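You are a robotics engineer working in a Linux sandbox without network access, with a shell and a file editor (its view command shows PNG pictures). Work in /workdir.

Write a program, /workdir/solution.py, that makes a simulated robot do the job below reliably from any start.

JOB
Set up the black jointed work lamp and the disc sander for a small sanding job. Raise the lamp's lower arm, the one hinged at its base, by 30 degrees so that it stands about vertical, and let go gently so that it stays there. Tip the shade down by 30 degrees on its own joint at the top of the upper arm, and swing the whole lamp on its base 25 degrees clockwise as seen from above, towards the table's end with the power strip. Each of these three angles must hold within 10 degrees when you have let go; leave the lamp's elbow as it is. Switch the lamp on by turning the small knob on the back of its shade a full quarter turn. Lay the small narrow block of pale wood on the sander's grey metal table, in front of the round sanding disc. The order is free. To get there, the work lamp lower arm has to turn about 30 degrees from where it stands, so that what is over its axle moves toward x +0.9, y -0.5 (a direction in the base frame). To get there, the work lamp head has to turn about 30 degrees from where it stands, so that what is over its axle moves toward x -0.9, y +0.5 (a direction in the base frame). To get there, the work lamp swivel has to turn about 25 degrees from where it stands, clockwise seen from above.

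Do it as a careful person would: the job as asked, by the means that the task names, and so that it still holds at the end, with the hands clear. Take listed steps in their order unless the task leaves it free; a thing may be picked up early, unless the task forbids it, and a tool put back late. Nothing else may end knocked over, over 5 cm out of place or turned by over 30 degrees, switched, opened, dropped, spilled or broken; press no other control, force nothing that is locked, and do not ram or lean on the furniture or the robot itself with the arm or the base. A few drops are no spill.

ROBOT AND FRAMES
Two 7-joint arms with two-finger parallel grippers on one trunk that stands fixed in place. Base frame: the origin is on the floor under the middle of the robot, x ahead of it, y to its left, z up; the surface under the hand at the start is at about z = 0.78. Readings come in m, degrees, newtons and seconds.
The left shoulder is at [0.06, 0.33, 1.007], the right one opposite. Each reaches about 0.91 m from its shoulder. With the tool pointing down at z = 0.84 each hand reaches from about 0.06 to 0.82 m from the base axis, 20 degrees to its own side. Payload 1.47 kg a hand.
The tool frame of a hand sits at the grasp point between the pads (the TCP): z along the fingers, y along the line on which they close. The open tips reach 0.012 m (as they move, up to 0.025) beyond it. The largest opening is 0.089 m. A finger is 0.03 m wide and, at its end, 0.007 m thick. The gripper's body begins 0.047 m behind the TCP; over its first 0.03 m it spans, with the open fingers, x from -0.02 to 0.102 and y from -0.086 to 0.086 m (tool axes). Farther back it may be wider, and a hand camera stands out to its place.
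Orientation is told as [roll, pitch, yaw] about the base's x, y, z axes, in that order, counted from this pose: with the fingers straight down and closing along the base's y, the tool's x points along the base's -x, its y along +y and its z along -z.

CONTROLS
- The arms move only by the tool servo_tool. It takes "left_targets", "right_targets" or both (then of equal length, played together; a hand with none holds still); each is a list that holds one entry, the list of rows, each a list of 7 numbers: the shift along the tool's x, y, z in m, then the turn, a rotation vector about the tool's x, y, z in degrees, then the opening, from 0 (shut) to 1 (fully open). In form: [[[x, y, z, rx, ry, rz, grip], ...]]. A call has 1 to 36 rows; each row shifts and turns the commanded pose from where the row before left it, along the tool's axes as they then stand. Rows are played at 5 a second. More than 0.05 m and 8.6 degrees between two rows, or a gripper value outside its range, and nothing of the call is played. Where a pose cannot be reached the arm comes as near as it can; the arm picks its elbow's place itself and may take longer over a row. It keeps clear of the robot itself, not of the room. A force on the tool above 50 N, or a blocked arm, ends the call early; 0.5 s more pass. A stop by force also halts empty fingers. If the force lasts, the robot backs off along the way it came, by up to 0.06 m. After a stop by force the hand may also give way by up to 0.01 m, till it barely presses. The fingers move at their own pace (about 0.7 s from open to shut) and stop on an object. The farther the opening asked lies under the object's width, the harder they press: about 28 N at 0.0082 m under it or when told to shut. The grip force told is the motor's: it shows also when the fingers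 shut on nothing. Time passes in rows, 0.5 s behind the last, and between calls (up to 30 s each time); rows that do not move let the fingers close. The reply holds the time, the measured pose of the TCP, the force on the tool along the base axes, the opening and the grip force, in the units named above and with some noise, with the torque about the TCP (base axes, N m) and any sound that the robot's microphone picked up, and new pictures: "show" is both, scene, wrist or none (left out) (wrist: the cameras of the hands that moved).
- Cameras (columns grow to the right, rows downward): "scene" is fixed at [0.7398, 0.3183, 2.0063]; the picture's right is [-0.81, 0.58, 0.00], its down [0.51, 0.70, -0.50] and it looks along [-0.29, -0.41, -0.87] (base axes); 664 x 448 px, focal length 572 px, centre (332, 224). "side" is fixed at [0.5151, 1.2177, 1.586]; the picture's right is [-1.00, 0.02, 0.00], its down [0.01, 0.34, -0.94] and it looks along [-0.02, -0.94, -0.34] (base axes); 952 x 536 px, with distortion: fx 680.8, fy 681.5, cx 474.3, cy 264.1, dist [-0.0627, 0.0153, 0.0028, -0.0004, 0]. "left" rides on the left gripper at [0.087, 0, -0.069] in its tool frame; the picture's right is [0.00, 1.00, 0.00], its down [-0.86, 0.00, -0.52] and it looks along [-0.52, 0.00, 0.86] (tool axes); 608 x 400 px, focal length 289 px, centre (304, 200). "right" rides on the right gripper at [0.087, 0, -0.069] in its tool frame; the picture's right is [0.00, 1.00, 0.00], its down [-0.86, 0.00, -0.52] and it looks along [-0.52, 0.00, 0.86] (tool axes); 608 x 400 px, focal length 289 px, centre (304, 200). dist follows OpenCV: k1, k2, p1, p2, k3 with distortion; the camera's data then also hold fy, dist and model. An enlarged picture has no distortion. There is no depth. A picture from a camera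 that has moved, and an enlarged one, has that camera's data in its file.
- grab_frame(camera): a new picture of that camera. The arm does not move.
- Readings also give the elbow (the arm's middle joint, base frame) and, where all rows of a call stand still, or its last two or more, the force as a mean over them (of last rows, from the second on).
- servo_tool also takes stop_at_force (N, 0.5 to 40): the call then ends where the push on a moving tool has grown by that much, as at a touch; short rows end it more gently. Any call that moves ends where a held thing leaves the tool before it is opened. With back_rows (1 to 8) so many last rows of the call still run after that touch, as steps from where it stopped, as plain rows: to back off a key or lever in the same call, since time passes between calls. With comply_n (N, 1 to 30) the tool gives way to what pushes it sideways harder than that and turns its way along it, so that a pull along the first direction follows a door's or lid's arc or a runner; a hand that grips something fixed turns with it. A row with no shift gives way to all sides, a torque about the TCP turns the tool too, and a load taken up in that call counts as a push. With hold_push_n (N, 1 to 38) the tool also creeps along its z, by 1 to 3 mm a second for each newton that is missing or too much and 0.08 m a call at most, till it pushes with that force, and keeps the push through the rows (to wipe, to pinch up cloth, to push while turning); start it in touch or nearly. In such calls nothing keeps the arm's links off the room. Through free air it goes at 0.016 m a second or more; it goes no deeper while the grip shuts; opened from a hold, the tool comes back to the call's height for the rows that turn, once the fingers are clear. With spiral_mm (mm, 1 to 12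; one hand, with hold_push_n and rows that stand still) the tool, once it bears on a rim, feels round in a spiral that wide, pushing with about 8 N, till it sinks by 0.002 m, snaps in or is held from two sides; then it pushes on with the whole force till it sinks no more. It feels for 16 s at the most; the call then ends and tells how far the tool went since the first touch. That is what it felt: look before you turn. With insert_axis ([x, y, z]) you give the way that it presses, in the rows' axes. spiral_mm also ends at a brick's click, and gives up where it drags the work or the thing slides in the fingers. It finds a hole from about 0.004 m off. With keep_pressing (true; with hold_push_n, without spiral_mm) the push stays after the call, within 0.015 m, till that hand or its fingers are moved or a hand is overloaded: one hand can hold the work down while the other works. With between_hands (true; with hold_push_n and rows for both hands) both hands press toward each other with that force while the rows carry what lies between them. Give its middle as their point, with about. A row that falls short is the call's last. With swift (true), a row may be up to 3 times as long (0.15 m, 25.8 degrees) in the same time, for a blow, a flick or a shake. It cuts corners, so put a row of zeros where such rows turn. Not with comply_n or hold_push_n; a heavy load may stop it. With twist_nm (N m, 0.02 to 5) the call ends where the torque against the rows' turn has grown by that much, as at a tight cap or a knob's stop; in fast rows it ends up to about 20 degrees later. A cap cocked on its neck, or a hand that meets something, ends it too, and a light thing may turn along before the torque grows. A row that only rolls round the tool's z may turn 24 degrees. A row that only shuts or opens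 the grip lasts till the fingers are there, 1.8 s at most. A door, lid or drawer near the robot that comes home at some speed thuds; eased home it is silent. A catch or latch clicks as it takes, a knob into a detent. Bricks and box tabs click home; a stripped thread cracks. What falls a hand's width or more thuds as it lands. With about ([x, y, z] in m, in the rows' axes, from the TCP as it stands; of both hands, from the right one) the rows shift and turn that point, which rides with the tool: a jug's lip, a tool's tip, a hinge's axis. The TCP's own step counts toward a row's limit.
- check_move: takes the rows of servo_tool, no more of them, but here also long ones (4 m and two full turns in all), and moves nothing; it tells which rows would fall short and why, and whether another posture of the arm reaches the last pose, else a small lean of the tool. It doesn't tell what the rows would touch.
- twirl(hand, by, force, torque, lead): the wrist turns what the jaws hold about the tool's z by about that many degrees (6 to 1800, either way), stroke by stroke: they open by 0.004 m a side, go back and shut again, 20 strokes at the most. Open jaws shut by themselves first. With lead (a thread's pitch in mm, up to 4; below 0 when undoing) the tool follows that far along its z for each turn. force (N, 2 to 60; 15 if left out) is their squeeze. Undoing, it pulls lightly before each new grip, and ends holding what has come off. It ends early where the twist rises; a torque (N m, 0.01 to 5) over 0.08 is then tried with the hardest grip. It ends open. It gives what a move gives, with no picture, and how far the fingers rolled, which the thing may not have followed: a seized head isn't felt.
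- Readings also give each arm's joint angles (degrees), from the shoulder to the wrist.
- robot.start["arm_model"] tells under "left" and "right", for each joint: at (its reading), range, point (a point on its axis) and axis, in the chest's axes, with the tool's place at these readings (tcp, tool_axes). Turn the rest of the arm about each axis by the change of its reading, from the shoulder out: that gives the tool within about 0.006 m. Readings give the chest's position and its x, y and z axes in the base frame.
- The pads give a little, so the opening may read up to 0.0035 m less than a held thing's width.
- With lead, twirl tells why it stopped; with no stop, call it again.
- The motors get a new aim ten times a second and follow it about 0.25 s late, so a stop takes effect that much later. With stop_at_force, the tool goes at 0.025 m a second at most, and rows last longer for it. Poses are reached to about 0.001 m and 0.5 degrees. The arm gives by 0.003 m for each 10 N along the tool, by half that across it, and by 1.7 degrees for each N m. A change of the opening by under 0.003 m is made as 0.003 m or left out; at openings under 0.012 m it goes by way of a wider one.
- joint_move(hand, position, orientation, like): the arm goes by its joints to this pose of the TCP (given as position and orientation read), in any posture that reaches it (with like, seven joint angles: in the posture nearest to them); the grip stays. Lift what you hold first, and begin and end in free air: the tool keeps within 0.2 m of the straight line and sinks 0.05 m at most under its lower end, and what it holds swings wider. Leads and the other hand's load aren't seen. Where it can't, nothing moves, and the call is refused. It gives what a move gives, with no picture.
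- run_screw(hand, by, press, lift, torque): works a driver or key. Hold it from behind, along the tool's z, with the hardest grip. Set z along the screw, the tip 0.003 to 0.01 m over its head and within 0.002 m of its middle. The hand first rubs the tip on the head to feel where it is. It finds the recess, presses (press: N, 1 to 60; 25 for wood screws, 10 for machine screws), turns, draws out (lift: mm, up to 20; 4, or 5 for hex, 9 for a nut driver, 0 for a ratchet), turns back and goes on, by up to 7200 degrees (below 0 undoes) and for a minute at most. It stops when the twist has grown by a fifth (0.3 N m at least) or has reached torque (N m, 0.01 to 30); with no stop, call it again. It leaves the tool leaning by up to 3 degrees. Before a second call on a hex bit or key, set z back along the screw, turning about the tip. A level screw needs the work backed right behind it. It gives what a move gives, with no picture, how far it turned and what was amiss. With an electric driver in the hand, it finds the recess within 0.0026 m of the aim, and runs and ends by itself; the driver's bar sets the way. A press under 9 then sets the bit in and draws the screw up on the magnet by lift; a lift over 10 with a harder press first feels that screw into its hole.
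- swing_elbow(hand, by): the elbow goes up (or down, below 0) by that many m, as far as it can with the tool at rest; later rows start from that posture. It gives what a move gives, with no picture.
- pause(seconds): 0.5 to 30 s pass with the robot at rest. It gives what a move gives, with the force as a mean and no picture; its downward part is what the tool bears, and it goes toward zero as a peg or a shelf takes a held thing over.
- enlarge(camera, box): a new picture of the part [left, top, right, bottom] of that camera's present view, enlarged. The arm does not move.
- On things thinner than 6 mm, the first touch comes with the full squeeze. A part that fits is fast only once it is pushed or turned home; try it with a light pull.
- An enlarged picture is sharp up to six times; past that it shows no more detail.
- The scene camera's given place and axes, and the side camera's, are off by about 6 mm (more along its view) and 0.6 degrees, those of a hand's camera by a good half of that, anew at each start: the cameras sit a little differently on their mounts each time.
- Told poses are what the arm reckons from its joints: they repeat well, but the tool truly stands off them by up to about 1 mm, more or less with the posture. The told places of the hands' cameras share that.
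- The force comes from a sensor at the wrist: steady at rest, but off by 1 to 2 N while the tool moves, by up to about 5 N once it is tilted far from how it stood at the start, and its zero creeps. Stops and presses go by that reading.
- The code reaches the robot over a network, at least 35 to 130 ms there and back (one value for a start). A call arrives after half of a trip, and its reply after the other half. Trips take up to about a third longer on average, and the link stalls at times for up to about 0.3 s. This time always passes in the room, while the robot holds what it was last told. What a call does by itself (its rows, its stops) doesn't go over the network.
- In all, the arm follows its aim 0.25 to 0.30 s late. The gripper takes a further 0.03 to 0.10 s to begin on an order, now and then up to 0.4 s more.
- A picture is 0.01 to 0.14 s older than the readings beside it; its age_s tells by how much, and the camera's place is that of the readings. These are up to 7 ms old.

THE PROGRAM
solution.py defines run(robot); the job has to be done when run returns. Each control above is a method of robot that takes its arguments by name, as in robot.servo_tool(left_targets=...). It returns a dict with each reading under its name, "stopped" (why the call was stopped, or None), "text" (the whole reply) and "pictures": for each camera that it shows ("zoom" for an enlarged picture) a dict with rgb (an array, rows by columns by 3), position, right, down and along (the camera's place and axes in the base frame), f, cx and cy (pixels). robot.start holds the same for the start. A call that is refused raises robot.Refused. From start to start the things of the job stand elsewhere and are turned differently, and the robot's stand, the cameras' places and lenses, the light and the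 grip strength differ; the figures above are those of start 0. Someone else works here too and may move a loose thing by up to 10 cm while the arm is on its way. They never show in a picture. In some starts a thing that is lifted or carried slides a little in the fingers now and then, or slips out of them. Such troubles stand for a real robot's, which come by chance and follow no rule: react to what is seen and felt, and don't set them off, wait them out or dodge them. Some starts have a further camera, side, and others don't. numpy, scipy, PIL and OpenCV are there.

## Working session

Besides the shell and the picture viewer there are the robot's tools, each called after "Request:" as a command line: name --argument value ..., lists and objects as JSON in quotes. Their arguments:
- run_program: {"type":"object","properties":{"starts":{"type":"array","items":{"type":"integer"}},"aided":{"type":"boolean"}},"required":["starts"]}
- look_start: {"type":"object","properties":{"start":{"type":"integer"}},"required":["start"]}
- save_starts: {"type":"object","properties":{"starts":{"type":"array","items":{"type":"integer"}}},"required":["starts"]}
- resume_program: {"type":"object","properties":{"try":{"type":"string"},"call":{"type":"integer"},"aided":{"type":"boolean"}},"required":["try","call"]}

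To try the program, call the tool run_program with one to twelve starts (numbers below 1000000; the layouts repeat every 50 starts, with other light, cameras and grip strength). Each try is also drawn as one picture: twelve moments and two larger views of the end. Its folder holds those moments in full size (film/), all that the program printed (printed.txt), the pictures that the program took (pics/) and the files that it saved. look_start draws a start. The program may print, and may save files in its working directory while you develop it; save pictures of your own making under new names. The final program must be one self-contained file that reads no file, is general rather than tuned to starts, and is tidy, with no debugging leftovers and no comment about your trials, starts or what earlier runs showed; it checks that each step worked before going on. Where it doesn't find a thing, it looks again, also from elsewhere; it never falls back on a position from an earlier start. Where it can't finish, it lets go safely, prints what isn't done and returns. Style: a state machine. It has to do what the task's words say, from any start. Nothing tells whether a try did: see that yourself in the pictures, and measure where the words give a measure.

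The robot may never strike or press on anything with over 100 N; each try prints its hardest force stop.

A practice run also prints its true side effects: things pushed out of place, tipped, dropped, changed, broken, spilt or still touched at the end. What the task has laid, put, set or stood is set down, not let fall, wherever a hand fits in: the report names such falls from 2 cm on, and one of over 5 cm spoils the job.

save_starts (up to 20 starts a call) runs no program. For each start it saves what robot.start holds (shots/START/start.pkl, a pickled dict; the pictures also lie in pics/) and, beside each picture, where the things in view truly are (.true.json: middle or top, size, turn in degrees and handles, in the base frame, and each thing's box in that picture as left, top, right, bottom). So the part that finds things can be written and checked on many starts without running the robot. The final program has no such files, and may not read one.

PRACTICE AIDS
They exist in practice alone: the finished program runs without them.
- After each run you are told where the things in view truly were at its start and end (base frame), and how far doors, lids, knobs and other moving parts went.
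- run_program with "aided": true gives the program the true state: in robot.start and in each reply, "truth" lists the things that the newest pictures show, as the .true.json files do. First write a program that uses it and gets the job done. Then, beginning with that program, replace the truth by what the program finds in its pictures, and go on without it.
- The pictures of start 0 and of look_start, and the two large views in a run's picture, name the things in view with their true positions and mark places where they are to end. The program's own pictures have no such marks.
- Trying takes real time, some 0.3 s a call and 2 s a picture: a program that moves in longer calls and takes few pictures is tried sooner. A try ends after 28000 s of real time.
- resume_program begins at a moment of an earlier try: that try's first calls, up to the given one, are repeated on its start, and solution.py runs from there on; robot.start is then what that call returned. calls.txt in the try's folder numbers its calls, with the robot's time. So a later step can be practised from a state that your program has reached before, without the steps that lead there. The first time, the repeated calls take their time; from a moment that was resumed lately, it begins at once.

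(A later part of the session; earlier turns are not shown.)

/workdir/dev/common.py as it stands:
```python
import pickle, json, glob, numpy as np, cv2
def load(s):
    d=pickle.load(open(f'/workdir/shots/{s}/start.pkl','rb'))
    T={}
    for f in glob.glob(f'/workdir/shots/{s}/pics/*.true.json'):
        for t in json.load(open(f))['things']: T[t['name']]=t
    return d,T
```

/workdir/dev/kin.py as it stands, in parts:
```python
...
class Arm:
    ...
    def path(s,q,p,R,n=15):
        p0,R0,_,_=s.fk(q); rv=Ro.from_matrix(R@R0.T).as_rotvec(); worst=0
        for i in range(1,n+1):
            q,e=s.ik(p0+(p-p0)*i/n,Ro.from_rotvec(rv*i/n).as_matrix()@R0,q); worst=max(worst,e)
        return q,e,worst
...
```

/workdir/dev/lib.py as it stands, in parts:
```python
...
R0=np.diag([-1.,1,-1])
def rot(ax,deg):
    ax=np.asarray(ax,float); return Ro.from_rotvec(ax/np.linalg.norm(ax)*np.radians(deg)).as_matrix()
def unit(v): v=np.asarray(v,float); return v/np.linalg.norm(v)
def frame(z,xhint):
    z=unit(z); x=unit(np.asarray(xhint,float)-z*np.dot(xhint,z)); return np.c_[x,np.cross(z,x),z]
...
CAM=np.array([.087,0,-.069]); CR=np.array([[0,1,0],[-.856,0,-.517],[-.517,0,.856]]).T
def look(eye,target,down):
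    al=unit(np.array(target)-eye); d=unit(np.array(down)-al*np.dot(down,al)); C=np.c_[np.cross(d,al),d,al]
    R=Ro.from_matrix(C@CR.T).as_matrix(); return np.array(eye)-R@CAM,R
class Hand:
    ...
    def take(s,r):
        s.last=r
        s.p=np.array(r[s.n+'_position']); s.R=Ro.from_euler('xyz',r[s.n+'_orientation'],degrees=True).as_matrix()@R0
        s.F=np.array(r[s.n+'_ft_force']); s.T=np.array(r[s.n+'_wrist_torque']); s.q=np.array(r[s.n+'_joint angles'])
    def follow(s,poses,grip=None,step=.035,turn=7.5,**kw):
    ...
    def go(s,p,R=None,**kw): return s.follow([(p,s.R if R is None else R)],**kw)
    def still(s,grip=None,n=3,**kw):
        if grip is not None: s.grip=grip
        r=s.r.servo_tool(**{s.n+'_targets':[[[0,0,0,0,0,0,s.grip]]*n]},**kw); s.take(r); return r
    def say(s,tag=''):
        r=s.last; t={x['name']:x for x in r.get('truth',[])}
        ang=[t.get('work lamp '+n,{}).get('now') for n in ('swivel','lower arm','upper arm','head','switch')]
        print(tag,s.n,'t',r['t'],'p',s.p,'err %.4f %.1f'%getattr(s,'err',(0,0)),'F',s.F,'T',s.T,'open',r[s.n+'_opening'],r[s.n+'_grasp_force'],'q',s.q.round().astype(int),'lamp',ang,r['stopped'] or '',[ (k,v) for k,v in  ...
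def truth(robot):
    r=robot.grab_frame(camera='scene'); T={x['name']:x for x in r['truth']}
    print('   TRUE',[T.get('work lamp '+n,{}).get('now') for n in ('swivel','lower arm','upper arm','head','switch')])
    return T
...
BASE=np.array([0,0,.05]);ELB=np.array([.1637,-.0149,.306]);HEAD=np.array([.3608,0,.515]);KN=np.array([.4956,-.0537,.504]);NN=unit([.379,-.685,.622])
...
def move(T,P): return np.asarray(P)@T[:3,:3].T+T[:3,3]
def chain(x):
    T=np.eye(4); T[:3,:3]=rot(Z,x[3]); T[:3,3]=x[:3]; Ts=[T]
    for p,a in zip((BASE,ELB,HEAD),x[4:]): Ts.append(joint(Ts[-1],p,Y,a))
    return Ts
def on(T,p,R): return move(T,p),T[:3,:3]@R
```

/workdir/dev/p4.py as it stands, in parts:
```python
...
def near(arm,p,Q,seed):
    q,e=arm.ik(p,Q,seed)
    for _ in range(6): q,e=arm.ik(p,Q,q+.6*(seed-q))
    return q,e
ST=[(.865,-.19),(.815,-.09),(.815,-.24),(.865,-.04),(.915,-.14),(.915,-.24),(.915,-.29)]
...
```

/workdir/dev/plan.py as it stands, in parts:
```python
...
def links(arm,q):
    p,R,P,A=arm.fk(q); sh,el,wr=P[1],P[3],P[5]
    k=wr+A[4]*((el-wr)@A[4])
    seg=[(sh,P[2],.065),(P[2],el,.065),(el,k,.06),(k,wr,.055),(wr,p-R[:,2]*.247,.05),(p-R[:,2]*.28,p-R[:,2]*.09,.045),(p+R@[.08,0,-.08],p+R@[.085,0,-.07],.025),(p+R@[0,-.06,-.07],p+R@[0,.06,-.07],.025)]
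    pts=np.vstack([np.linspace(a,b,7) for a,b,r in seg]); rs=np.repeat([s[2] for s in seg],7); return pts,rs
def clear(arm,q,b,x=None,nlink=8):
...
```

View /workdir/start0/pics/000_scene.png

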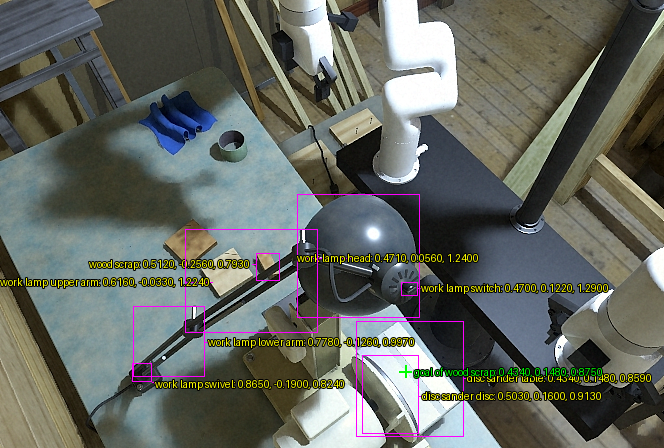

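View /workdir/start0/pics/000_side.png

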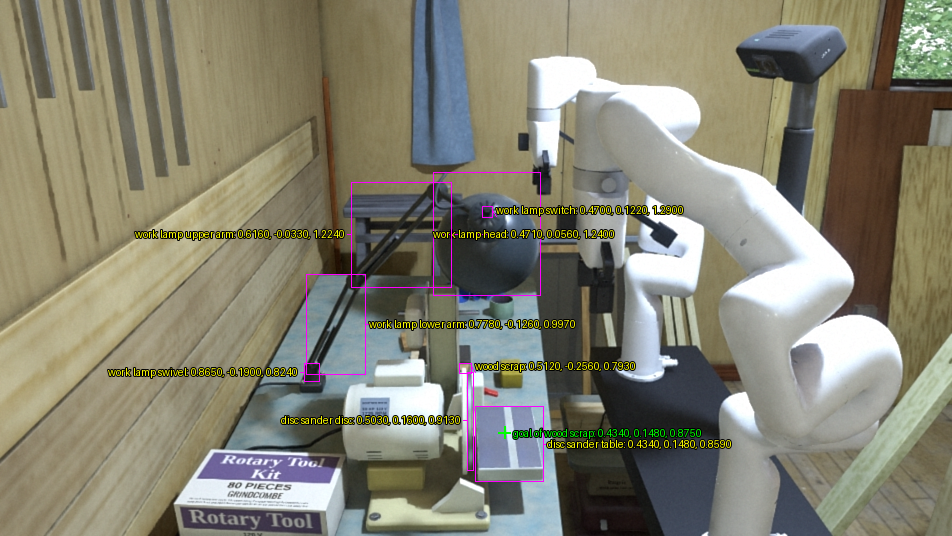

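```bash
cd /workdir; python3 - <<'E'
import sys; sys.path.insert(0,'dev')
from common import *
import numpy as np
for s in range(20):
    d,T=load(s)
    print(s,list(d['pictures']),T['work lamp lower arm'].get('position') if 0 else '', [ (k,np.round(v.get('middle',v.get('top',[0])),3).tolist(),v.get('turn')) for k,v in T.items() if k in('work lamp','wood scrap')])
d,T=load(0)
for k,v in T.items(): print(k,{a:b for a,b in v.items() if a not in('name','box')})
print(d['arm_model']['right'])
E
```

```text
0 ['scene', 'right', 'left', 'side']  [('wood scrap', [0], None)]
1 ['scene', 'right', 'left', 'side']  [('wood scrap', [0], None)]
2 ['scene', 'right', 'left', 'side']  [('wood scrap', [0], None)]
3 ['scene', 'right', 'left', 'side']  [('wood scrap', [0], None)]
4 ['scene', 'right', 'left', 'side']  [('wood scrap', [0], None)]
5 ['scene', 'right', 'left', 'side']  [('wood scrap', [0], None)]
6 ['scene', 'right', 'left', 'side']  [('wood scrap', [0], None)]
7 ['scene', 'right', 'left', 'side']  [('wood scrap', [0], None)]
8 ['scene', 'right', 'left', 'side']  [('wood scrap', [0], None)]
9 ['scene', 'right', 'left', 'side']  [('wood scrap', [0], None)]
10 ['scene', 'right', 'left', 'side']  [('wood scrap', [0], None)]
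11 ['scene', 'right', 'left', 'side']  [('wood scrap', [0], None)]
12 ['scene', 'right', 'left', 'side']  [('wood scrap', [0], None)]
13 ['scene', 'right', 'left', 'side']  [('wood scrap', [0], None)]
14 ['scene', 'right', 'left', 'side']  [('wood scrap', [0], None)]
15 ['scene', 'right', 'left', 'side']  [('wood scrap', [0], None)]
16 ['scene', 'right', 'left', 'side']  [('wood scrap', [0], None)]
17 ['scene', 'right', 'left', 'side']  [('wood scrap', [0], None)]
18 ['scene', 'right', 'left', 'side']  [('wood scrap', [0], None)]
19 ['scene', 'right', 'left', 'side']  [('wood scrap', [0], None)]
work lamp lower arm {'centre': [0.778, -0.126, 0.997], 'handles': [[0.799, -0.141, 0.958]], 'moves': 'turns', 'axis': [-0.52, -0.85, 0.0], 'pivot': [0.865, -0.19, 0.83], 'now': 0.0, 'shut_open': [-35.0, 10.0]}
work lamp head {'centre': [0.471, 0.056, 1.24], 'handles': [[0.469, 0.091, 1.265]], 'moves': 'turns', 'axis': [-0.52, -0.85, 0.0], 'pivot': [0.557, -0.002, 1.295], 'now': 0.0, 'shut_open': [-40.0, 40.0]}
work lamp swivel {'centre': [0.865, -0.19, 0.824], 'moves': 'turns', 'axis': [0.0, 0.0, 1.0], 'pivot': [0.865, -0.19, 0.78], 'now': 22.0, 'shut_open': [-46.0, 40.0]}
work lamp switch {'centre': [0.47, 0.122, 1.29], 'handles': [[0.47, 0.124, 1.291]], 'moves': 'turns', 'axis': [-0.03, -0.78, -0.62], 'pivot': [0.47, 0.114, 1.284], 'now': 0.0, 'shut_open': [0.0, 90.0]}
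wood scrap {'centre': [0.512, -0.256, 0.793], 'size': [0.075, 0.032, 0.026], 'yaw': 86.0, 'tilt': 0, 'foot_top_z': [0.78, 0.806]}
disc sander table {'centre': [0.434, 0.148, 0.859], 'handles': [[0.382, 0.148, 0.86]], 'moves': 'turns', 'axis': [0.0, -1.0, 0.0], 'pivot': [0.492, 0.16, 0.872], 'now': 0.0, 'shut_open': [0.0, 22.0]}
disc sander disc {'centre': [0.503, 0.16, 0.913], 'moves': 'turns', 'axis': [-1.0, 0.0, 0.0], 'pivot': [0.5, 0.16, 0.913], 'now': 0.0, 'shut_open': [0.0, 360.0]}
work lamp upper arm {'centre': [0.616, -0.033, 1.224], 'handles': [[0.645, -0.047, 1.19]], 'moves': 'turns', 'axis': [-0.52, -0.85, 0.0], 'pivot': [0.733, -0.092, 1.086], 'now': 0.0, 'shut_open': [-40.0, 15.0]}
power strip switch {'centre': [0.415, 0.528, 0.838], 'handles': [[0.415, 0.526, 0.845]], 'moves': 'turns', 'axis': [0.99, -0.11, 0.0], 'pivot': [0.416, 0.532, 0.822], 'now': 36.0, 'shut_open': [0.0, 36.0]}
{'at': [65.13, -41.79, -29.82, 98.84, -21.84, 117.22, -148.41], 'range': [[-175.0, 175.0], [-116.0, 118.0], [-175.0, 175.0], [-3.0, 181.0], [-175.0, 175.0], [-95.0, 178.0], [-175.0, 175.0]], 'point': [[0.06, -0.33, 0.0], [0.06, -0.33, 0.0], [-0.0221, -0.5072, 0.2185], [0.0158, -0.4873, 0.2488], [0.2625, -0.3695, 0.4693], [0.2625, -0.3695, 0.4693], [0.3271, -0.3296, 0.3722]], 'axis': [[0.0, 0.0, 1.0], [-0.9073, 0.4206, 0.0], [-0.2803, -0.6046, 0.7456], [-0.6313, 0.7012, 0.3313], [0.7576, 0.4662, 0.4568], [-0.5242, 0.8516, 0.0004], [-0.0007, 0.0, -1.0]], 'slides': [False, False, False, False, False, False, False], 'tcp': [0.327, -0.3296, 0.2224], 'tool_axes': [[-1.0, -0.0004, 0.0007], [-0.0004, 1.0, 0.0], [-0.0007, 0.0, -1.0]]}
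```

```bash
cd /workdir/dev; cat > p7.py <<'E'
from p4 import *
def lampclear(arm,q,x,nl=8):
    pts,rs=links(arm,q); Ts=chain(x)
    L=np.vstack([move(Ts[1],np.linspace(BASE,ELB,8)),move(Ts[2],np.linspace(ELB,HEAD,8))])
    return (np.linalg.norm(pts[:,None]-L,axis=2).min(1)-rs-.02).min()
def jl(arm,q0,q1,b,x):
    p0=arm.fk(q0)[0];p1=arm.fk(q1)[0]; dev=0;c=9;sink=0
    for t in np.linspace(0,1,15):
        q=q0+(q1-q0)*t; p=arm.fk(q)[0]; s=np.clip((p-p0)@(p1-p0)/((p1-p0)@(p1-p0)),0,1)
        dev=max(dev,np.linalg.norm(p-p0-s*(p1-p0))); c=min(c,clear(arm,q,b,x),lampclear(arm,q,x)); sink=max(sink,min(p0[2],p1[2])-p[2])
    return 'dev %.2f sink %.2f c %.3f'%(dev,sink,c)
G=frame(rot(d,-15)@-Y,d)@rot(Y,-3); g=BASE+d*.22-G[:,2]*.005
if __name__=='__main__':
  for seed in ([0,-20,0,90,-60,60,60],[20,-10,-40,100,-35,20,14],[-20,-20,0,90,-80,70,80],[-30,-10,0,90,-90,70,90]):
    print(seed)
    for b in ST[:3]+ST[-1:]:
        x=[*b,.78,148.6,0,0,0]; Ts=chain(x)
        p,R=look(np.array([.40,-.45,1.48]),move(Ts[0],[.2,0,.36]),-Z)
        q1,e1=near(AR,p,R,np.array(seed,float))
        P,Q=on(Ts[1],g,G)
        q3,e3=near(AR,P-Q[:,2]*.06,Q,np.array([25,52,-40,98,-35,-82,14.]))
        q2,e2,_=AR.path(q3,P-Q[:,2]*.16+Z*.12,Q)
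        qs,es,_=AR.path(q1,P-Q[:,2]*.16+Z*.12,Q);qs,es,_=AR.path(qs,P-Q[:,2]*.06,Q)
        print(' ',b,q1.round().astype(int),jl(AR,AR.q0,q1,b,x),'|',q2.round().astype(int),jl(AR,q1,q2,b,x),'| servo',qs.round().astype(int),'%.3f'%clear(AR,qs,b,x))
E
python3 p7.py
```

```text
[0, -20, 0, 90, -60, 60, 60]
  (0.865, -0.19) [ 79 -86 -37 113 -29  54 -21] dev 0.04 sink 0.00 c 0.194 | [ 25  38 -48 109 -47 -90  18] dev 0.21 sink 0.00 c 0.106 | servo [ 129  -81 -110  106  -68  -29  -50] 0.053
  (0.815, -0.09) [ 88 -90 -36 109 -25  60 -25] dev 0.03 sink 0.00 c 0.267 | [ 43  26 -48 126 -41 -82   5] dev 0.20 sink 0.00 c 0.112 | servo [ 146  -63 -122  117  -41  -50  -58] 0.053
  (0.815, -0.24) [ 78 -83 -37 109 -26  60 -23] dev 0.03 sink 0.00 c 0.132 | [ 19  30 -46 118 -55 -95  12] dev 0.20 sink 0.00 c 0.103 | servo [ 114  -84 -107  119  -72  -25  -52] 0.053
  (0.915, -0.29) [ 69 -81 -38 118 -34  46 -13] dev 0.04 sink 0.00 c 0.143 | [  5  51 -45  82 -48 -93  31] dev 0.23 sink 0.00 c 0.101 | servo [ 121 -115  -80  100  -64   11  -81] 0.053
[20, -10, -40, 100, -35, 20, 14]
  (0.865, -0.19) [ 68 -77 -42 114  -9  49 -34] dev 0.05 sink 0.00 c 0.193 | [ 25  38 -48 109 -47 -90  18] dev 0.18 sink 0.00 c 0.132 | servo [124 -93 -98 114 -44 -19 -84] 0.053
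  (0.815, -0.09) [ 75 -80 -43 110  -5  56 -39] dev 0.04 sink 0.00 c 0.267 | [ 43  26 -48 126 -41 -82   5] dev 0.16 sink 0.00 c 0.143 | servo [ 138  -77 -107  120  -35  -41  -81] 0.053
  (0.815, -0.24) [ 66 -74 -42 110  -7  56 -36] dev 0.04 sink 0.00 c 0.132 | [ 19  30 -46 118 -55 -95  12] dev 0.18 sink 0.00 c 0.127 | servo [110 -95 -98 127 -43 -16 -88] 0.053
  (0.915, -0.29) [ 58 -73 -40 119 -15  41 -26] dev 0.05 sink 0.00 c 0.138 | [  5  51 -45  82 -48 -93  31] dev 0.21 sink 0.00 c 0.113 | servo [ 119 -108  -85  102  -45    5  -93] 0.053
[-20, -20, 0, 90, -80, 70, 80]
  (0.865, -0.19) [ 83 -89 -35 112 -35  56 -17] dev 0.03 sink 0.00 c 0.194 | [ 25  38 -48 109 -47 -90  18] dev 0.22 sink 0.00 c 0.094 | servo [ 125 -109  -89   99 -118   -2  -23] 0.053
  (0.815, -0.09) [ 92 -93 -34 108 -31  62 -21] dev 0.03 sink 0.00 c 0.267 | [ 43  26 -48 126 -41 -82   5] dev 0.22 sink 0.00 c 0.098 | servo [ 131 -116  -83  106 -160   11   13] 0.053
  (0.815, -0.24) [ 82 -86 -35 109 -32  62 -19] dev 0.03 sink 0.00 c 0.132 | [ 19  30 -46 118 -55 -95  12] dev 0.21 sink 0.00 c 0.093 | servo [ 110 -113  -92  115 -107    2  -36] 0.053
  (0.915, -0.29) [ 73 -84 -37 117 -40  49  -9] dev 0.04 sink 0.00 c 0.144 | [  5  51 -45  82 -48 -93  31] dev 0.23 sink 0.00 c 0.095 | servo [ 121 -116  -80   99  -65   12  -80] 0.053
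[-30, -10, 0, 90, -90, 70, 90]
  (0.865, -0.19) [ 82 -88 -36 112 -33  56 -18] dev 0.03 sink 0.00 c 0.194 | [ 25  38 -48 109 -47 -90  18] dev 0.22 sink 0.00 c 0.097 | servo [ 125 -108  -90   99 -119   -3  -21] 0.053
  (0.815, -0.09) [ 91 -92 -34 109 -30  61 -22] dev 0.03 sink 0.00 c 0.267 | [ 43  26 -48 126 -41 -82   5] dev 0.21 sink 0.00 c 0.101 | servo [ 131 -116  -83  106 -160   11   13] 0.053
  (0.815, -0.24) [ 81 -86 -36 109 -30  62 -20] dev 0.03 sink 0.00 c 0.132 | [ 19  30 -46 118 -55 -95  12] dev 0.21 sink 0.00 c 0.095 | servo [ 111 -110  -93  114 -109    0  -34] 0.053
  (0.915, -0.29) [ 72 -83 -37 118 -38  48 -10] dev 0.04 sink 0.00 c 0.144 | [  5  51 -45  82 -48 -93  31] dev 0.23 sink 0.00 c 0.096 | servo [ 121 -116  -80   99  -65   12  -80] 0.053
```

```bash
cd /workdir/dev; cat > p8.py <<'E'
from p7 import *
def desc(q):
    p,R,P,A=AR.fk(q); c=p+R@CAM; al=R@CR[:,2]
    return '%s tcp %s z %s x %s elbow %s eye %s along %s'%(np.round(q).astype(int),p,R[:,2].round(2),R[:,0].round(2),P[3].round(2),c.round(2),al.round(2))
a=np.array([68,-77,-42,114,-9,49,-34.]); b=np.array([25,38,-48,109,-47,-90,18.])
for t in np.linspace(0,1,6): print(desc(a+(b-a)*t))
print()
a=AR.q0
for t in np.linspace(0,1,6): print(desc(a+(b-a)*t))
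E
python3 p8.py
```

```text
[ 68 -77 -42 114  -9  49 -34] tcp [ 0.44  -0.402  1.389] z [ 0.62  0.78 -0.08] x [0.05 0.05 1.  ] elbow [-0.01 -0.6   1.11] eye [ 0.4  -0.45  1.48] along [ 0.5   0.64 -0.58]
[ 59 -54 -43 113 -17  21 -24] tcp [ 0.523 -0.4    1.442] z [ 0.91  0.42 -0.03] x [-0.01  0.1   0.99] elbow [-0.02 -0.53  1.21] eye [ 0.46 -0.42  1.53] along [ 0.78  0.3  -0.54]
[ 51 -31 -44 112 -24  -7 -13] tcp [ 0.583 -0.364  1.465] z [0.97 0.18 0.13] x [-0.18  0.25  0.95] elbow [ 0.01 -0.45  1.28] eye [ 0.5  -0.35  1.54] along [ 0.93  0.03 -0.38]
[ 42  -8 -46 111 -32 -34  -3] tcp [ 0.638 -0.295  1.419] z [0.94 0.22 0.27] x [-0.34  0.41  0.84] elbow [ 0.08 -0.36  1.3 ] eye [ 0.54 -0.27  1.47] along [ 0.98 -0.02 -0.2 ]
[ 34  15 -47 110 -39 -62   8] tcp [ 0.673 -0.239  1.288] z [0.86 0.45 0.24] x [-0.45  0.45  0.77] elbow [ 0.17 -0.3   1.28] eye [ 0.57 -0.23  1.34] along [ 0.97  0.15 -0.19]
[ 25  38 -48 109 -47 -90  18] tcp [ 0.654 -0.235  1.112] z [0.72 0.69 0.08] x [-0.41  0.33  0.85] elbow [ 0.27 -0.28  1.22] eye [ 0.57 -0.25  1.18] along [ 0.83  0.42 -0.37]

[  65  -42  -30   99  -22  117 -148] tcp [ 0.327 -0.33   1.229] z [-0.  0. -1.] x [-1. -0.  0.] elbow [ 0.02 -0.49  1.26] eye [ 0.24 -0.33  1.3 ] along [ 0.52  0.   -0.86]
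[  57  -26  -33  101  -27   76 -115] tcp [ 0.517 -0.283  1.242] z [ 0.47 -0.03 -0.88] x [-0.66  0.65 -0.37] elbow [ 0.04 -0.42  1.29] eye [ 0.43 -0.22  1.27] along [ 0.74 -0.36 -0.56]
[ 49 -10 -37 103 -32  34 -82] tcp [ 0.66  -0.266  1.26 ] z [ 0.81 -0.07 -0.58] x [-0.16  0.93 -0.33] elbow [ 0.08 -0.36  1.3 ] eye [ 0.59 -0.18  1.27] along [ 0.78 -0.54 -0.32]
[ 41   6 -41 105 -37  -7 -49] tcp [ 0.734 -0.243  1.249] z [ 0.97  0.07 -0.24] x [-0.06  1.    0.03] elbow [ 0.14 -0.31  1.29] eye [ 0.66 -0.16  1.27] along [ 0.86 -0.46 -0.22]
[ 33  22 -44 107 -42 -49 -15] tcp [ 0.732 -0.222  1.191] z [ 0.93  0.37 -0.03] x [-0.31  0.83  0.46] elbow [ 0.2  -0.28  1.26] eye [ 0.64 -0.18  1.23] along [ 0.96 -0.11 -0.26]
[ 25  38 -48 109 -47 -90  18] tcp [ 0.654 -0.235  1.112] z [0.72 0.69 0.08] x [-0.41  0.33  0.85] elbow [ 0.27 -0.28  1.22] eye [ 0.57 -0.25  1.18] along [ 0.83  0.42 -0.37]
```

```bash
cd /workdir/dev; cat e3.py; cat p6.py; cat > e5.py <<'E'
def jm(H,p,R,like):
    o=Ro.from_matrix(R@R0).as_euler('xyz',degrees=True)
    try: r=H.r.joint_move(hand=H.n,position=[float(v) for v in p],orientation=[float(v) for v in o],like=[float(v) for v in like])
    except H.r.Refused as e: print('REFUSED',e); return
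    H.take(r); H.err=(np.linalg.norm(H.p-p),np.degrees(Ro.from_matrix(R.T@H.R).magnitude())); H.say('jm'); return r
def run(robot):
    R=Hand(robot,'right'); L=Hand(robot,'left')
    T=truth(robot); b=T['work lamp swivel']['pivot']
    def C(sw=0,lo=0,he=0): return chain([*b,148.6+sw,lo,0,he])
    d=unit(ELB-BASE); G=frame(rot(d,-15)@-Y,d)@rot(Y,-3); g=BASE+d*.22-G[:,2]*.005
    r=jm(R,*look(np.array([.40,-.45,1.48]),move(C()[0],[.2,0,.36]),-Z),[20,-10,-40,100,-35,20,14]); print(r['text'])
    robot.grab_frame(camera='right')
    jm(R,np.array([.60,-.33,1.42]),frame([.94,.22,.2],Z),[42,-8,-46,111,-32,-34,-3])
    P,Q=on(C()[1],g,G)
    jm(R,P-Q[:,2]*.14+Z*.10,Q,[25,38,-48,109,-47,-90,18]); robot.grab_frame(camera='right')
    R.go(P-Q[:,2]*.06,Q,show='wrist'); R.say('pre')
    R.go(P,Q,stop_at_force=5); R.say('at')
    R.still(grip=0,n=5,show='both'); R.say('shut'); truth(robot)
    for sw,lo in ((-2,-3),(-5,-6),(-12,-12),(-18,-12),(-25,-12)):
        R.go(*on(C(sw,lo)[1],g,G),step=.005,turn=1.5); R.say('mv'); truth(robot)
    Ts=C(-25,-12)
    D=KN-NN*.151; out=unit((D-ELB)*[1,0,1]); c=D+out*.1
    z=Ts[2][:3,:3]@-out; Q=frame(z,Z); print('z',z)
    tip=lambda he: move(C(-25,-12,he)[3],c)
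    L.grip=0
    L.follow([(np.array([.36,.36,1.40]),frame([0,-.5,-.8],[-1,0,0])),(np.array([.38,.36,1.45]),frame([0,-.5,-.8],[0,-1,1])@rot(Z,0)),(tip(0)-z*.09,Q)],show='wrist'); L.say('prepush')
    L.go(tip(0)-z*.04,Q); L.say('near')
    L.go(tip(0)-z*.015,Q,stop_at_force=2); L.say('touch'); truth(robot)
    for he in range(0,31,6):
        L.go(tip(he)-z*.025,Q,step=.005); L.say('push'); truth(robot)
    L.still(show='both')
    L.go(L.p-z*.08); truth(robot)
    for sw,lo in ((-25,-18),(-25,-24),(-25,-30)):
        R.go(*on(C(sw,lo)[1],g,G),step=.005,turn=1.5); R.say('mv'); truth(robot)
    R.still(grip=1,n=5); R.say('open'); truth(robot)
    R.go(R.p-R.R[:,2]*.1,show='both'); R.say('back'); truth(robot)
    robot.pause(seconds=20); truth(robot)
E
cat lib.py e5.py > ../solution.py
```

```text
def run(robot):
    L=Hand(robot,'left'); R=Hand(robot,'right')
    T={x['name']:x for x in robot.start['truth']}
    b=T['work lamp swivel']['pivot']
    def C(sw=0,lo=0,he=0): return chain([*b,148.6+sw,lo,0,he])
    d=unit(ELB-BASE); g=BASE+d*.2
    G=frame(rot(d,-15)@-Y,d)
    R.follow([(R.p,rot(Z,-75)@R0),(R.p,rot(Z,-150)@R0)])
    R.go(*look(np.array(b)+[-.47,-.4,.45],np.array(b)+[-.18,.12,.33],-Z),show='wrist'); R.say('look')
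    p,Q=on(C()[1],g,G)
    R.go(p-Q[:,2]*.09,Q,show='wrist'); R.say('pre')
    R.go(p,Q,stop_at_force=5,show='wrist'); R.say('at')
    R.still(grip=0,n=5,show='wrist'); R.say('shut')
    for a in (-4,-8,-16,-25):
        R.go(*on(C(a)[1],g,G),step=.01,turn=2); R.still(); R.say(a)
        print('   tau',np.cross(R.p-b,R.F)[2]+R.T[2])
    truth(robot); robot.grab_frame(camera='side')
    # head: push on the cap
    c=KN-NN*.03
    z=unit(ELB+[0,-.02,0]-c); z=unit(z-NN*(z@NN)); 
    print('push dir',z,unit(ELB-c))
    H=frame(z,-NN) if 0 else frame(z,NN)
    h=c-z*(.033+.025)
    p,Q=on(C(-25)[3],h,H)
    print(p,Q)
    L.go(p-Q[:,2]*.06,Q,grip=0,show='both'); L.say('pre')
    L.go(p+Q[:,2]*.005,Q,stop_at_force=1.5,show='wrist'); L.say('touch')
    for a in (4,8,16,24,30):
        L.go(*on(C(-25,0,a)[3],h,H),step=.01,turn=2); L.still(); L.say(a)
        Ts=C(-25); ax=Ts[0][:3,1]
        print('   tau',[round((np.cross(L.p-move(Ts[0],P),L.F)+L.T)@ax,2) for P in (HEAD,ELB,BASE)])
        truth(robot)
    L.go(L.p-L.R[:,2]*.08,show='both'); L.say('off')
    for a in (-4,-8,-16,-24,-30):
        R.go(*on(C(-25,a)[1],g,G),step=.01,turn=2); R.still(); R.say(a)
        print('   tau',(np.cross(R.p-move(Ts[0],BASE),R.F)+R.T)@ax)
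    truth(robot)
    R.still(grip=1,n=5); R.go(R.p-R.R[:,2]*.1); R.say('off')
    R.go(*look(np.array(b)+[-.55,-.25,.45],np.array(b)+[-.05,.05,.36],-Z),show='both'); R.say('look')
    truth(robot)
from p4 import *
ST2=ST+[(.915,-.04)]
C0=KN-NN*.151
# left: knob then push
for lo in (-12,):
 for az,el,roll in [(0,25,0),(0,25,45),(0,25,-45),(20,30,0),(20,30,45),(20,40,45),(20,30,80)]:
  o=[]
  for b in ST2:
    x=[*b,.78,148.6,0,0,0]; T=chain(x)[3]; F=frame(-NN,np.cross(Z,NN))
    q=AL.q0
    for h,r in((.10,0),(.07,-90),(.03,-90),(.03,15),(.03,-20),(.11,-20)): q,e,w=AL.path(q,*on(T,KN+NN*h,F@rot(Z,r)),5)
    qk=q
    x=[*b,.78,123.6,lo,0,0]; Ts=chain(x); R=Ts[0][:3,:3]
    e=R@rot(Z,az)@rot(Y,-el)@X; Q=frame(-e,Z)@rot(Z,roll)
    ee=Ts[3][:3,:3].T@unit(move(Ts[3],C0)-move(Ts[1],ELB)); ee[1]=0; tip=C0+unit(ee)*.1
    q,e1,w=AL.path(q,move(Ts[3],tip)+e*.09,Q,8); q0=q; m=margin(AL,q); c=clear(AL,q,b,x,5); E=w
    for h in (0,15,32):
        x[6]=h; q,e1,w=AL.path(q,move(chain(x)[3],tip)+e*.025,Q,3); m=min(m,margin(AL,q)); c=min(c,clear(AL,q,b,x,5)); E=max(E,w)
    o.append((c,m,E,q0,q,Q))
  print(lo,az,el,roll,o[0][5][:,0],o[0][3].round().astype(int),o[0][4].round().astype(int),'|'.join('%d %d %d'%(x[0]*1000,x[1],x[2]*1000) for x in o))
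# right: look poses
seedg=np.array([25,52,-40,98,-35,-82,14.])
G=frame(rot(d,-15)@-Y,d)@rot(Y,-3); g=BASE+d*.22-G[:,2]*.005
def jpath(q0,q1,b,x):
    c=1; ps=[]
    for t in np.linspace(0,1,15):
        q=q0+(q1-q0)*t; c=min(c,clear(AR,q,b,x)); ps.append(AR.fk(q)[0]); 
    ps=np.array(ps); u=unit(ps[-1]-ps[0]); dev=np.linalg.norm(np.cross(ps-ps[0],u),axis=1).max()
    return '%d/%d/%d'%(c*1000,dev*1000,1000*(min(ps[0,2],ps[-1,2])-ps[:,2].min()))
for eye,tg,seed in [([-.42,-.30,.68],[-.2,.1,.33],[10,-20,-30,70,-30,30,10]),([-.42,-.30,.68],[-.2,.1,.33],[0,-30,-10,60,-60,0,30]),([-.38,-.33,.62],[-.2,.1,.3],[0,-10,-30,80,-30,-20,10])]:
  print(eye)
  for b in ST:
    B=np.array([*b,.78]); x=[*B,148.6,0,0,0]
    p,Q=look(B+eye,B+tg,-Z); q,e=near(AR,p,Q,np.array(seed,float))
    pg,Qg=on(chain(x)[1],g,G); qg,e2=near(AR,pg-Qg[:,2]*.06,Qg,seedg)
    print('  ',b,q.round().astype(int),round(e,3),AR.fk(q)[2][[3,5]].ravel(),jpath(AR.q0,q,b,x),jpath(q,qg,b,x))
```

Request:
run_program --starts '[0]' --aided true

```text
start 0: the program ran to its end; ended at 85 s after 51 calls; force stops 0; side effects: none; picture: runs/007_start0/film.png
truly, at the start (base frame, m): work lamp lower arm middle [0.778, -0.126, 0.997], turned to 0.0 degrees (shut -35.0, open 10.0); work lamp head middle [0.471, 0.056, 1.24], turned to 0.0 degrees (shut -40.0, open 40.0); work lamp swivel middle [0.865, -0.19, 0.824], turned to 22.0 degrees (shut -46.0, open 40.0); work lamp switch middle [0.47, 0.122, 1.29], turned to 0.0 degrees (shut 0.0, open 90.0); wood scrap middle [0.512, -0.256, 0.793], turned 86.0 degrees; disc sander table middle [0.434, 0.148, 0.859], turned to 0.0 degrees (shut 0.0, open 22.0); disc sander disc middle [0.503, 0.16, 0.913], turned to 0.0 degrees (shut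 0.0, open 360.0); work lamp upper arm middle [0.616, -0.033, 1.224], turned to 0.0 degrees (shut -40.0, open 15.0); power strip switch middle [0.415, 0.528, 0.838], turned to 36.0 degrees (shut 0.0, open 36.0)
truly, at the end (base frame, m): work lamp lower arm middle [0.868, -0.178, 1.029], turned to -30.0 degrees (shut -35.0, open 10.0); work lamp head middle [0.777, -0.027, 1.358], turned to 29.9 degrees (shut -40.0, open 40.0); work lamp swivel middle [0.865, -0.19, 0.824], turned to -6.9 degrees (shut -46.0, open 40.0); work lamp switch middle [0.809, 0.031, 1.407], turned to 0.0 degrees (shut 0.0, open 90.0); wood scrap middle [0.512, -0.256, 0.793], turned 86.0 degrees; disc sander table middle [0.434, 0.148, 0.859], turned to 0.0 degrees (shut 0.0, open 22.0); work lamp upper arm middle [0.84, -0.137, 1.318], turned to 0.3 degrees (shut -40.0, open 15.0); maple coaster blank middle [0.6, -0.3, 0.788], turned -180.0 degrees; oak coaster blank middle [0.63, -0.42, 0.788], turned -170.0 degrees; disc sander disc middle [0.503, 0.16, 0.913], turned to 0.0 degrees (shut 0.0, open 360.0); disc sander switch middle [0.452, -0.075, 0.83], turned to -0.0 degrees (shut 0.0, open 36.0)
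truly, parts that move: work lamp lower arm turns from -35 (shut) to 10 (open) degrees: 0 at the start, -30 to 0 on the way, -30 at the end; work lamp head turns from -40 (shut) to 40 (open) degrees: 0 at the start, 0 to 29.9 on the way, 29.9 at the end; work lamp swivel turns from -46 (shut) to 40 (open) degrees: 22 at the start, -6.9 to 22 on the way, -6.9 at the end; work lamp switch turns from 0 (shut) to 90 (open) degrees: 0 at the start, 0 to 0 on the way, 0 at the end; disc sander table turns from 0 (shut) to 22 (open) degrees: 0 at the start, 0 to 0 on the way, 0 at the end; disc sander disc turns from 0 (shut) to 360 (open) degrees: 0 at the start, 0 to 0 on the way, 0 at the end; work lamp upper arm turns from -40 (shut) to 15 (open) degrees: 0 at the start, 0 to 0.3 on the way, 0.3 at the end; power strip switch turns from 0 (shut) to 36 (open) degrees: 36 at the start, 36 to 36 on the way, 36 at the end
0.5698 0.1647 1.3421] err 0.0012 0.3 F [0.5 0.1 0. ] T [-0.02  0.03 -0.05] open 0.0 22.6 q [ 79 -23 -56  91  18  56 -44] lamp [-4.4, -12.3, 0.2, 0.9, 0.0]  []
   TRUE [-4.4, -12.3, 0.2, 0.9, 0.0]
push left t 43.8 p [0.5714 0.162  1.3219] err 0.0010 0.4 F [-0.3  0.9  0.9] T [-0.02  0.04 -0.06] open 0.0 22.6 q [ 78 -24 -55  95  17  53 -45] lamp [-4.4, -12.3, 0.2, 4.1, 0.0]  []
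   TRUE [-4.4, -12.3, 0.2, 4.1, 0.0]
push left t 45.4 p [0.5757 0.1573 1.3044] err 0.0015 0.6 F [-2.7  2.7  0.3] T [0.03 0.03 0.  ] open 0.0 23.2 q [ 77 -24 -55  98  17  50 -46] lamp [-4.6, -12.3, 0.2, 9.9, 0.0]  []
   TRUE [-4.6, -12.3, 0.2, 10.0, 0.0]
push left t 47.1 p [0.5797 0.1483 1.2862] err 0.0008 0.3 F [-1.6  2.7  0.6] T [-0.02  0.05 -0.05] open 0.0 22.8 q [ 78 -24 -55 101  19  47 -47] lamp [-4.4, -12.3, 0.2, 16.5, 0.0]  []
   TRUE [-4.4, -12.3, 0.2, 16.5, 0.0]
push left t 48.8 p [0.5856 0.1407 1.2701] err 0.0003 0.3 F [-1.2  2.1  1.2] T [-0.02  0.03 -0.05] open 0.0 23.2 q [ 79 -23 -57 103  20  44 -49] lamp [-4.5, -12.3, 0.2, 22.9, 0.0]  []
   TRUE [-4.5, -12.3, 0.2, 22.9, 0.0]
push left t 50.4 p [0.5918 0.131  1.2538] err 0.0006 0.4 F [-1.9  2.7  0.6] T [-0.03  0.01 -0.02] open 0.0 22.6 q [ 81 -22 -58 105  22  42 -50] lamp [-4.6, -12.3, 0.2, 29.6, 0.0]  []
   TRUE [-4.6, -12.3, 0.2, 29.6, 0.0]
   TRUE [-4.5, -12.3, 0.2, 29.8, 0.0]
mv right t 55.6 p [ 0.8336 -0.1243  1.0364] err 0.0171 2.0 F [-11.1  14.2  -5.8] T [-0.9  -0.17 -0.08] open 0.0352 27.5 q [ 27  54 -27  83 -11 -48  14] lamp [-6.3, -13.4, 0.3, 29.8, 0.0]  []
   TRUE [-6.3, -13.4, 0.3, 29.8, 0.0]
mv right t 58.1 p [ 0.8527 -0.1563  1.0465] err 0.0027 0.6 F [-3.9 17.7 -5.6] T [-0.8  -0.09 -0.12] open 0.0341 28.2 q [ 21  54 -23  79 -16 -46  22] lamp [-6.7, -23.5, 0.3, 29.8, 0.0]  []
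   TRUE [-6.7, -23.5, 0.3, 29.8, 0.0]
mv right t 59.9 p [ 0.8648 -0.1777  1.0495] err 0.0012 0.2 F [ 0.5 18.5 -5.5] T [-0.73 -0.08 -0.02] open 0.0335 28.2 q [ 15  54 -19  75 -23 -42  30] lamp [-6.9, -30.0, 0.3, 29.9, 0.0]  []
   TRUE [-6.9, -30.0, 0.3, 29.9, 0.0]
open right t 62.9 p [ 0.8654 -0.1776  1.0494] err 0.0012 0.2 F [0.1 0.7 0.2] T [-0.07 -0.01 -0.09] open 0.0888 0.1 q [ 15  54 -19  75 -23 -42  30] lamp [-6.9, -30.0, 0.3, 29.9, 0.0]  []
   TRUE [-6.9, -30.0, 0.3, 29.9, 0.0]
back right t 64.2 p [ 0.7706 -0.2247  1.0592] err 0.0163 2.0 F [0.3 0.4 0.2] T [-0.06 -0.01 -0.05] open 0.0888 0.1 q [ 19  37 -23 107 -20 -56  23] lamp [-6.9, -30.0, 0.3, 29.9, 0.0]  []
   TRUE [-6.9, -30.0, 0.3, 29.9, 0.0]
   TRUE [-6.9, -30.0, 0.3, 29.9, 0.0]
```

```bash
cd /workdir; cut -c1-260 runs/007_start0/printed.txt | head -70; ls runs/007_start0/pics
```

```text
   TRUE [22.0, 0.0, 0.0, 0.0, 0.0]
jm right t 6.0 p [ 0.4387 -0.403   1.3874] err 0.0008 0.2 F [0.  0.4 0.2] T [-0.07 -0.03 -0.05] open 0.0888 0.0 q [  77  -22 -100   70 -120  -82  105] lamp [22.0, 0.0, 0.0, 0.0, 0.0]  []
t: 6.0
left_position: [0.3267, 0.3299, 1.2291]
left_orientation: [0.1, 0.0, 0.0]
left_ft_force: [0.1, 0.1, 0.1]
left_wrist_torque: [-0.02, 0.01, 0.01]
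left_opening: 0.0888
left_grasp_force: 0.1
left_joint angles: [89.5, -52.3, -32.6, 96.8, -32.0, 126.2, -132.1]
left_elbow: [0.086, 0.535, 1.2209]
right_position: [0.4387, -0.403, 1.3874]
right_orientation: [-1.1, 85.0, -130.0]
right_ft_force: [0.0, 0.4, 0.2]
right_wrist_torque: [-0.07, -0.03, -0.05]
right_opening: 0.0888
right_grasp_force: 0.0
right_joint angles: [77.0, -22.3, -99.7, 70.5, -120.1, -82.1, 105.4]
right_elbow: [0.083, -0.4581, 1.2751]
chest position: [0.0, 0.0001, 1.007]
chest axes: [[1.0, 0.0, 0.0], [0.0, 1.0, 0.0], [0.0, 0.0, 1.0]]
jm right t 12.2 p [ 0.5997 -0.3307  1.4204] err 0.0009 0.2 F [-0.1  0.5  0.3] T [-0.05  0.01 -0.06] open 0.0888 0.1 q [ -13  -21   10  107  120   18 -114] lamp [22.0, 0.0, 0.0, 0.0, 0.0]  []
jm right t 16.9 p [ 0.6663 -0.2204  1.1009] err 0.0005 0.2 F [0.  0.9 0.2] T [-0.06 -0.02 -0.11] open 0.0888 0.1 q [ 23  39 -43 107 -46 -88  15] lamp [22.0, 0.0, 0.0, 0.0, 0.0]  []
pre right t 18.7 p [ 0.7234 -0.1629  1.0093] err 0.0015 0.3 F [0.1 0.8 0.9] T [-0.12  0.05 -0.1 ] open 0.0888 0.2 q [ 20  56 -33  92 -36 -84  11] lamp [22.0, 0.0, 0.0, 0.0, 0.0]  []
at right t 21.7 p [ 0.7652 -0.1238  1.0139] err 0.0016 0.3 F [-0.1  0.4 -0.2] T [-0.02 -0.07 -0.07] open 0.0888 0.1 q [ 20  62 -31  78 -34 -76  14] lamp [22.0, 0.0, 0.0, 0.0, 0.0]  []
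shut right t 24.0 p [ 0.765  -0.1236  1.0143] err 0.0016 0.3 F [-0.2  0.4  0.6] T [0.02 0.51 0.08] open 0.0335 27.8 q [ 20  62 -32  78 -34 -75  15] lamp [22.0, 0.0, 0.0, 0.0, 0.0]  []
   TRUE [22.0, 0.0, 0.0, 0.0, 0.0]
mv right t 25.4 p [ 0.7716 -0.116   1.0142] err 0.0119 1.7 F [-14.4   8.5  -8.4] T [-0.88 -0.69 -0.09] open 0.0345 27.2 q [ 20  61 -31  78 -33 -72  15] lamp [17.7, 0.0, 0.0, 0.1, 0.0]  []
   TRUE [17.7, 0.0, 0.0, 0.1, 0.0]
mv right t 27.1 p [ 0.7884 -0.1219  1.0236] err 0.0049 1.2 F [-12.7  13.8 -10.1] T [-0.75 -0.54  0.22] open 0.0345 27.7 q [ 19  60 -29  76 -33 -68  20] lamp [15.0, -5.0, 0.0, 0.1, 0.0]  []
   TRUE [15.0, -5.0, 0.0, 0.1, 0.0]
mv right t 29.3 p [ 0.8118 -0.1314  1.035 ] err 0.0006 0.1 F [-11.2  13.8 -10. ] T [-0.71 -0.42  0.27] open 0.0335 28.1 q [ 21  57 -28  79 -27 -60  21] lamp [9.3, -11.9, 0.1, 0.1, 0.0]  []
   TRUE [9.3, -11.9, 0.1, 0.1, 0.0]
mv right t 30.9 p [ 0.818  -0.1266  1.0353] err 0.0004 0.5 F [-10.4  12.7  -9.3] T [-0.84 -0.5   0.15] open 0.0335 28.0 q [ 25  55 -29  83 -18 -56  15] lamp [3.3, -12.0, 0.1, 0.2, 0.0]  []
   TRUE [3.3, -12.0, 0.1, 0.2, 0.0]
mv right t 32.7 p [ 0.8268 -0.1213  1.0354] err 0.0004 0.6 F [-11.   12.6  -9.1] T [-0.82 -0.16 -0.17] open 0.0335 28.0 q [ 31  55 -31  85  -6 -51   8] lamp [-4.0, -12.0, 0.1, 0.2, 0.0]  []
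   TRUE [-4.0, -12.0, 0.1, 0.2, 0.0]
z [ 0.4654 -0.7005 -0.541 ]
prepush left t 35.1 p [0.3573 0.3575 1.3898] err 0.2344 118.8 F [ 0.3 -0.1  0.1] T [ 0.    0.03 -0.04] open 0.0 22.8 q [ 124  -30  -68   20  -17  145 -144] lamp [-4.2, -12.1, 0.1, 0.3, 0.0]  []
near left t 39.1 p [0.5628 0.1764 1.3475] err 0.0019 0.5 F [ 0.4 -0.4 -0.6] T [-0.04 -0.01 -0.02] open 0.0 22.6 q [ 77 -24 -55  90  16  58 -43] lamp [-4.3, -12.1, 0.1, 0.4, 0.0]  []
touch left t 41.0 p [0.5717 0.1615 1.3383] err 0.0052 0.3 F [ 0.4  0.1 -0.1] T [-0.01  0.02 -0.04] open 0.0 22.7 q [ 79 -23 -56  92  18  55 -44] lamp [-4.4, -12.3, 0.2, 0.8, 0.0] stopped in row 1 (left hand): the force on the tool changed by as much as was ask
   TRUE [-4.4, -12.3, 0.2, 0.9, 0.0]
push left t 42.0 p [0.5698 0.1647 1.3421] err 0.0012 0.3 F [0.5 0.1 0. ] T [-0.02  0.03 -0.05] open 0.0 22.6 q [ 79 -23 -56  91  18  56 -44] lamp [-4.4, -12.3, 0.2, 0.9, 0.0]  []
   TRUE [-4.4, -12.3, 0.2, 0.9, 0.0]
push left t 43.8 p [0.5714 0.162  1.3219] err 0.0010 0.4 F [-0.3  0.9  0.9] T [-0.02  0.04 -0.06] open 0.0 22.6 q [ 78 -24 -55  95  17  53 -45] lamp [-4.4, -12.3, 0.2, 4.1, 0.0]  []
   TRUE [-4.4, -12.3, 0.2, 4.1, 0.0]
push left t 45.4 p [0.5757 0.1573 1.3044] err 0.0015 0.6 F [-2.7  2.7  0.3] T [0.03 0.03 0.  ] open 0.0 23.2 q [ 77 -24 -55  98  17  50 -46] lamp [-4.6, -12.3, 0.2, 9.9, 0.0]  []
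   TRUE [-4.6, -12.3, 0.2, 10.0, 0.0]
push left t 47.1 p [0.5797 0.1483 1.2862] err 0.0008 0.3 F [-1.6  2.7  0.6] T [-0.02  0.05 -0.05] open 0.0 22.8 q [ 78 -24 -55 101  19  47 -47] lamp [-4.4, -12.3, 0.2, 16.5, 0.0]  []
   TRUE [-4.4, -12.3, 0.2, 16.5, 0.0]
push left t 48.8 p [0.5856 0.1407 1.2701] err 0.0003 0.3 F [-1.2  2.1  1.2] T [-0.02  0.03 -0.05] open 0.0 23.2 q [ 79 -23 -57 103  20  44 -49] lamp [-4.5, -12.3, 0.2, 22.9, 0.0]  []
   TRUE [-4.5, -12.3, 0.2, 22.9, 0.0]
push left t 50.4 p [0.5918 0.131  1.2538] err 0.0006 0.4 F [-1.9  2.7  0.6] T [-0.03  0.01 -0.02] open 0.0 22.6 q [ 81 -22 -58 105  22  42 -50] lamp [-4.6, -12.3, 0.2, 29.6, 0.0]  []
   TRUE [-4.6, -12.3, 0.2, 29.6, 0.0]
   TRUE [-4.5, -12.3, 0.2, 29.8, 0.0]
mv right t 55.6 p [ 0.8336 -0.1243  1.0364] err 0.0171 2.0 F [-11.1  14.2  -5.8] T [-0.9  -0.17 -0.08] open 0.0352 27.5 q [ 27  54 -27  83 -11 -48  14] lamp [-6.3, -13.4, 0.3, 29.8, 0.0]  []
   TRUE [-6.3, -13.4, 0.3, 29.8, 0.0]
mv right t 58.1 p [ 0.8527 -0.1563  1.0465] err 0.0027 0.6 F [-3.9 17.7 -5.6] T [-0.8  -0.09 -0.12] open 0.0341 28.2 q [ 21  54 -23  79 -16 -46  22] lamp [-6.7, -23.5, 0.3, 29.8, 0.0]  []
   TRUE [-6.7, -23.5, 0.3, 29.8, 0.0]
mv right t 59.9 p [ 0.8648 -0.1777  1.0495] err 0.0012 0.2 F [ 0.5 18.5 -5.5] T [-0.73 -0.08 -0.02] open 0.0335 28.2 q [ 15  54 -19  75 -23 -42  30] lamp [-6.9, -30.0, 0.3, 29.9, 0.0]  []
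   TRUE [-6.9, -30.0, 0.3, 29.9, 0.0]
open right t 62.9 p [ 0.8654 -0.1776  1.0494] err 0.0012 0.2 F [0.1 0.7 0.2] T [-0.07 -0.01 -0.09] open 0.0888 0.1 q [ 15  54 -19  75 -23 -42  30] lamp [-6.9, -30.0, 0.3, 29.9, 0.0]  []
   TRUE [-6.9, -30.0, 0.3, 29.9, 0.0]
back right t 64.2 p [ 0.7706 -0.2247  1.0592] err 0.0163 2.0 F [0.3 0.4 0.2] T [-0.06 -0.01 -0.05] open 0.0888 0.1 q [ 19  37 -23 107 -20 -56  23] lamp [-6.9, -30.0, 0.3, 29.9, 0.0]  []
   TRUE [-6.9, -30.0, 0.3, 29.9, 0.0]
   TRUE [-6.9, -30.0, 0.3, 29.9, 0.0]
000_left.json
000_left.png
000_right.json
000_right.png
000_scene.json
000_scene.png
000_side.json
000_side.png
001_scene.json
001_scene.png
004_right.json
004_right.png
008_right.json
008_right.png
009_right.json
009_right.png
012_right.json
012_right.png
012_scene.json
012_scene.png
013_scene.json
013_scene.png
015_scene.json
015_scene.png
017_scene.json
017_scene.png
019_scene.json
019_scene.png
021_scene.json
021_scene.png
023_scene.json
023_scene.png
024_left.json
024_left.png
028_scene.json
028_scene.png
030_scene.json
030_scene.png
032_scene.json
032_scene.png
034_scene.json
034_scene.png
036_scene.json
036_scene.png
038_scene.json
038_scene.png
040_scene.json
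040_scene.png
041_left.json
041_left.png
041_scene.json
041_scene.png
043_scene.json
043_scene.png
045_scene.json
045_scene.png
047_scene.json
047_scene.png
049_scene.json
049_scene.png
051_scene.json
051_scene.png
052_right.json
052_right.png
052_scene.json
052_scene.png
053_scene.json
053_scene.png
056_scene.json
056_scene.png
```

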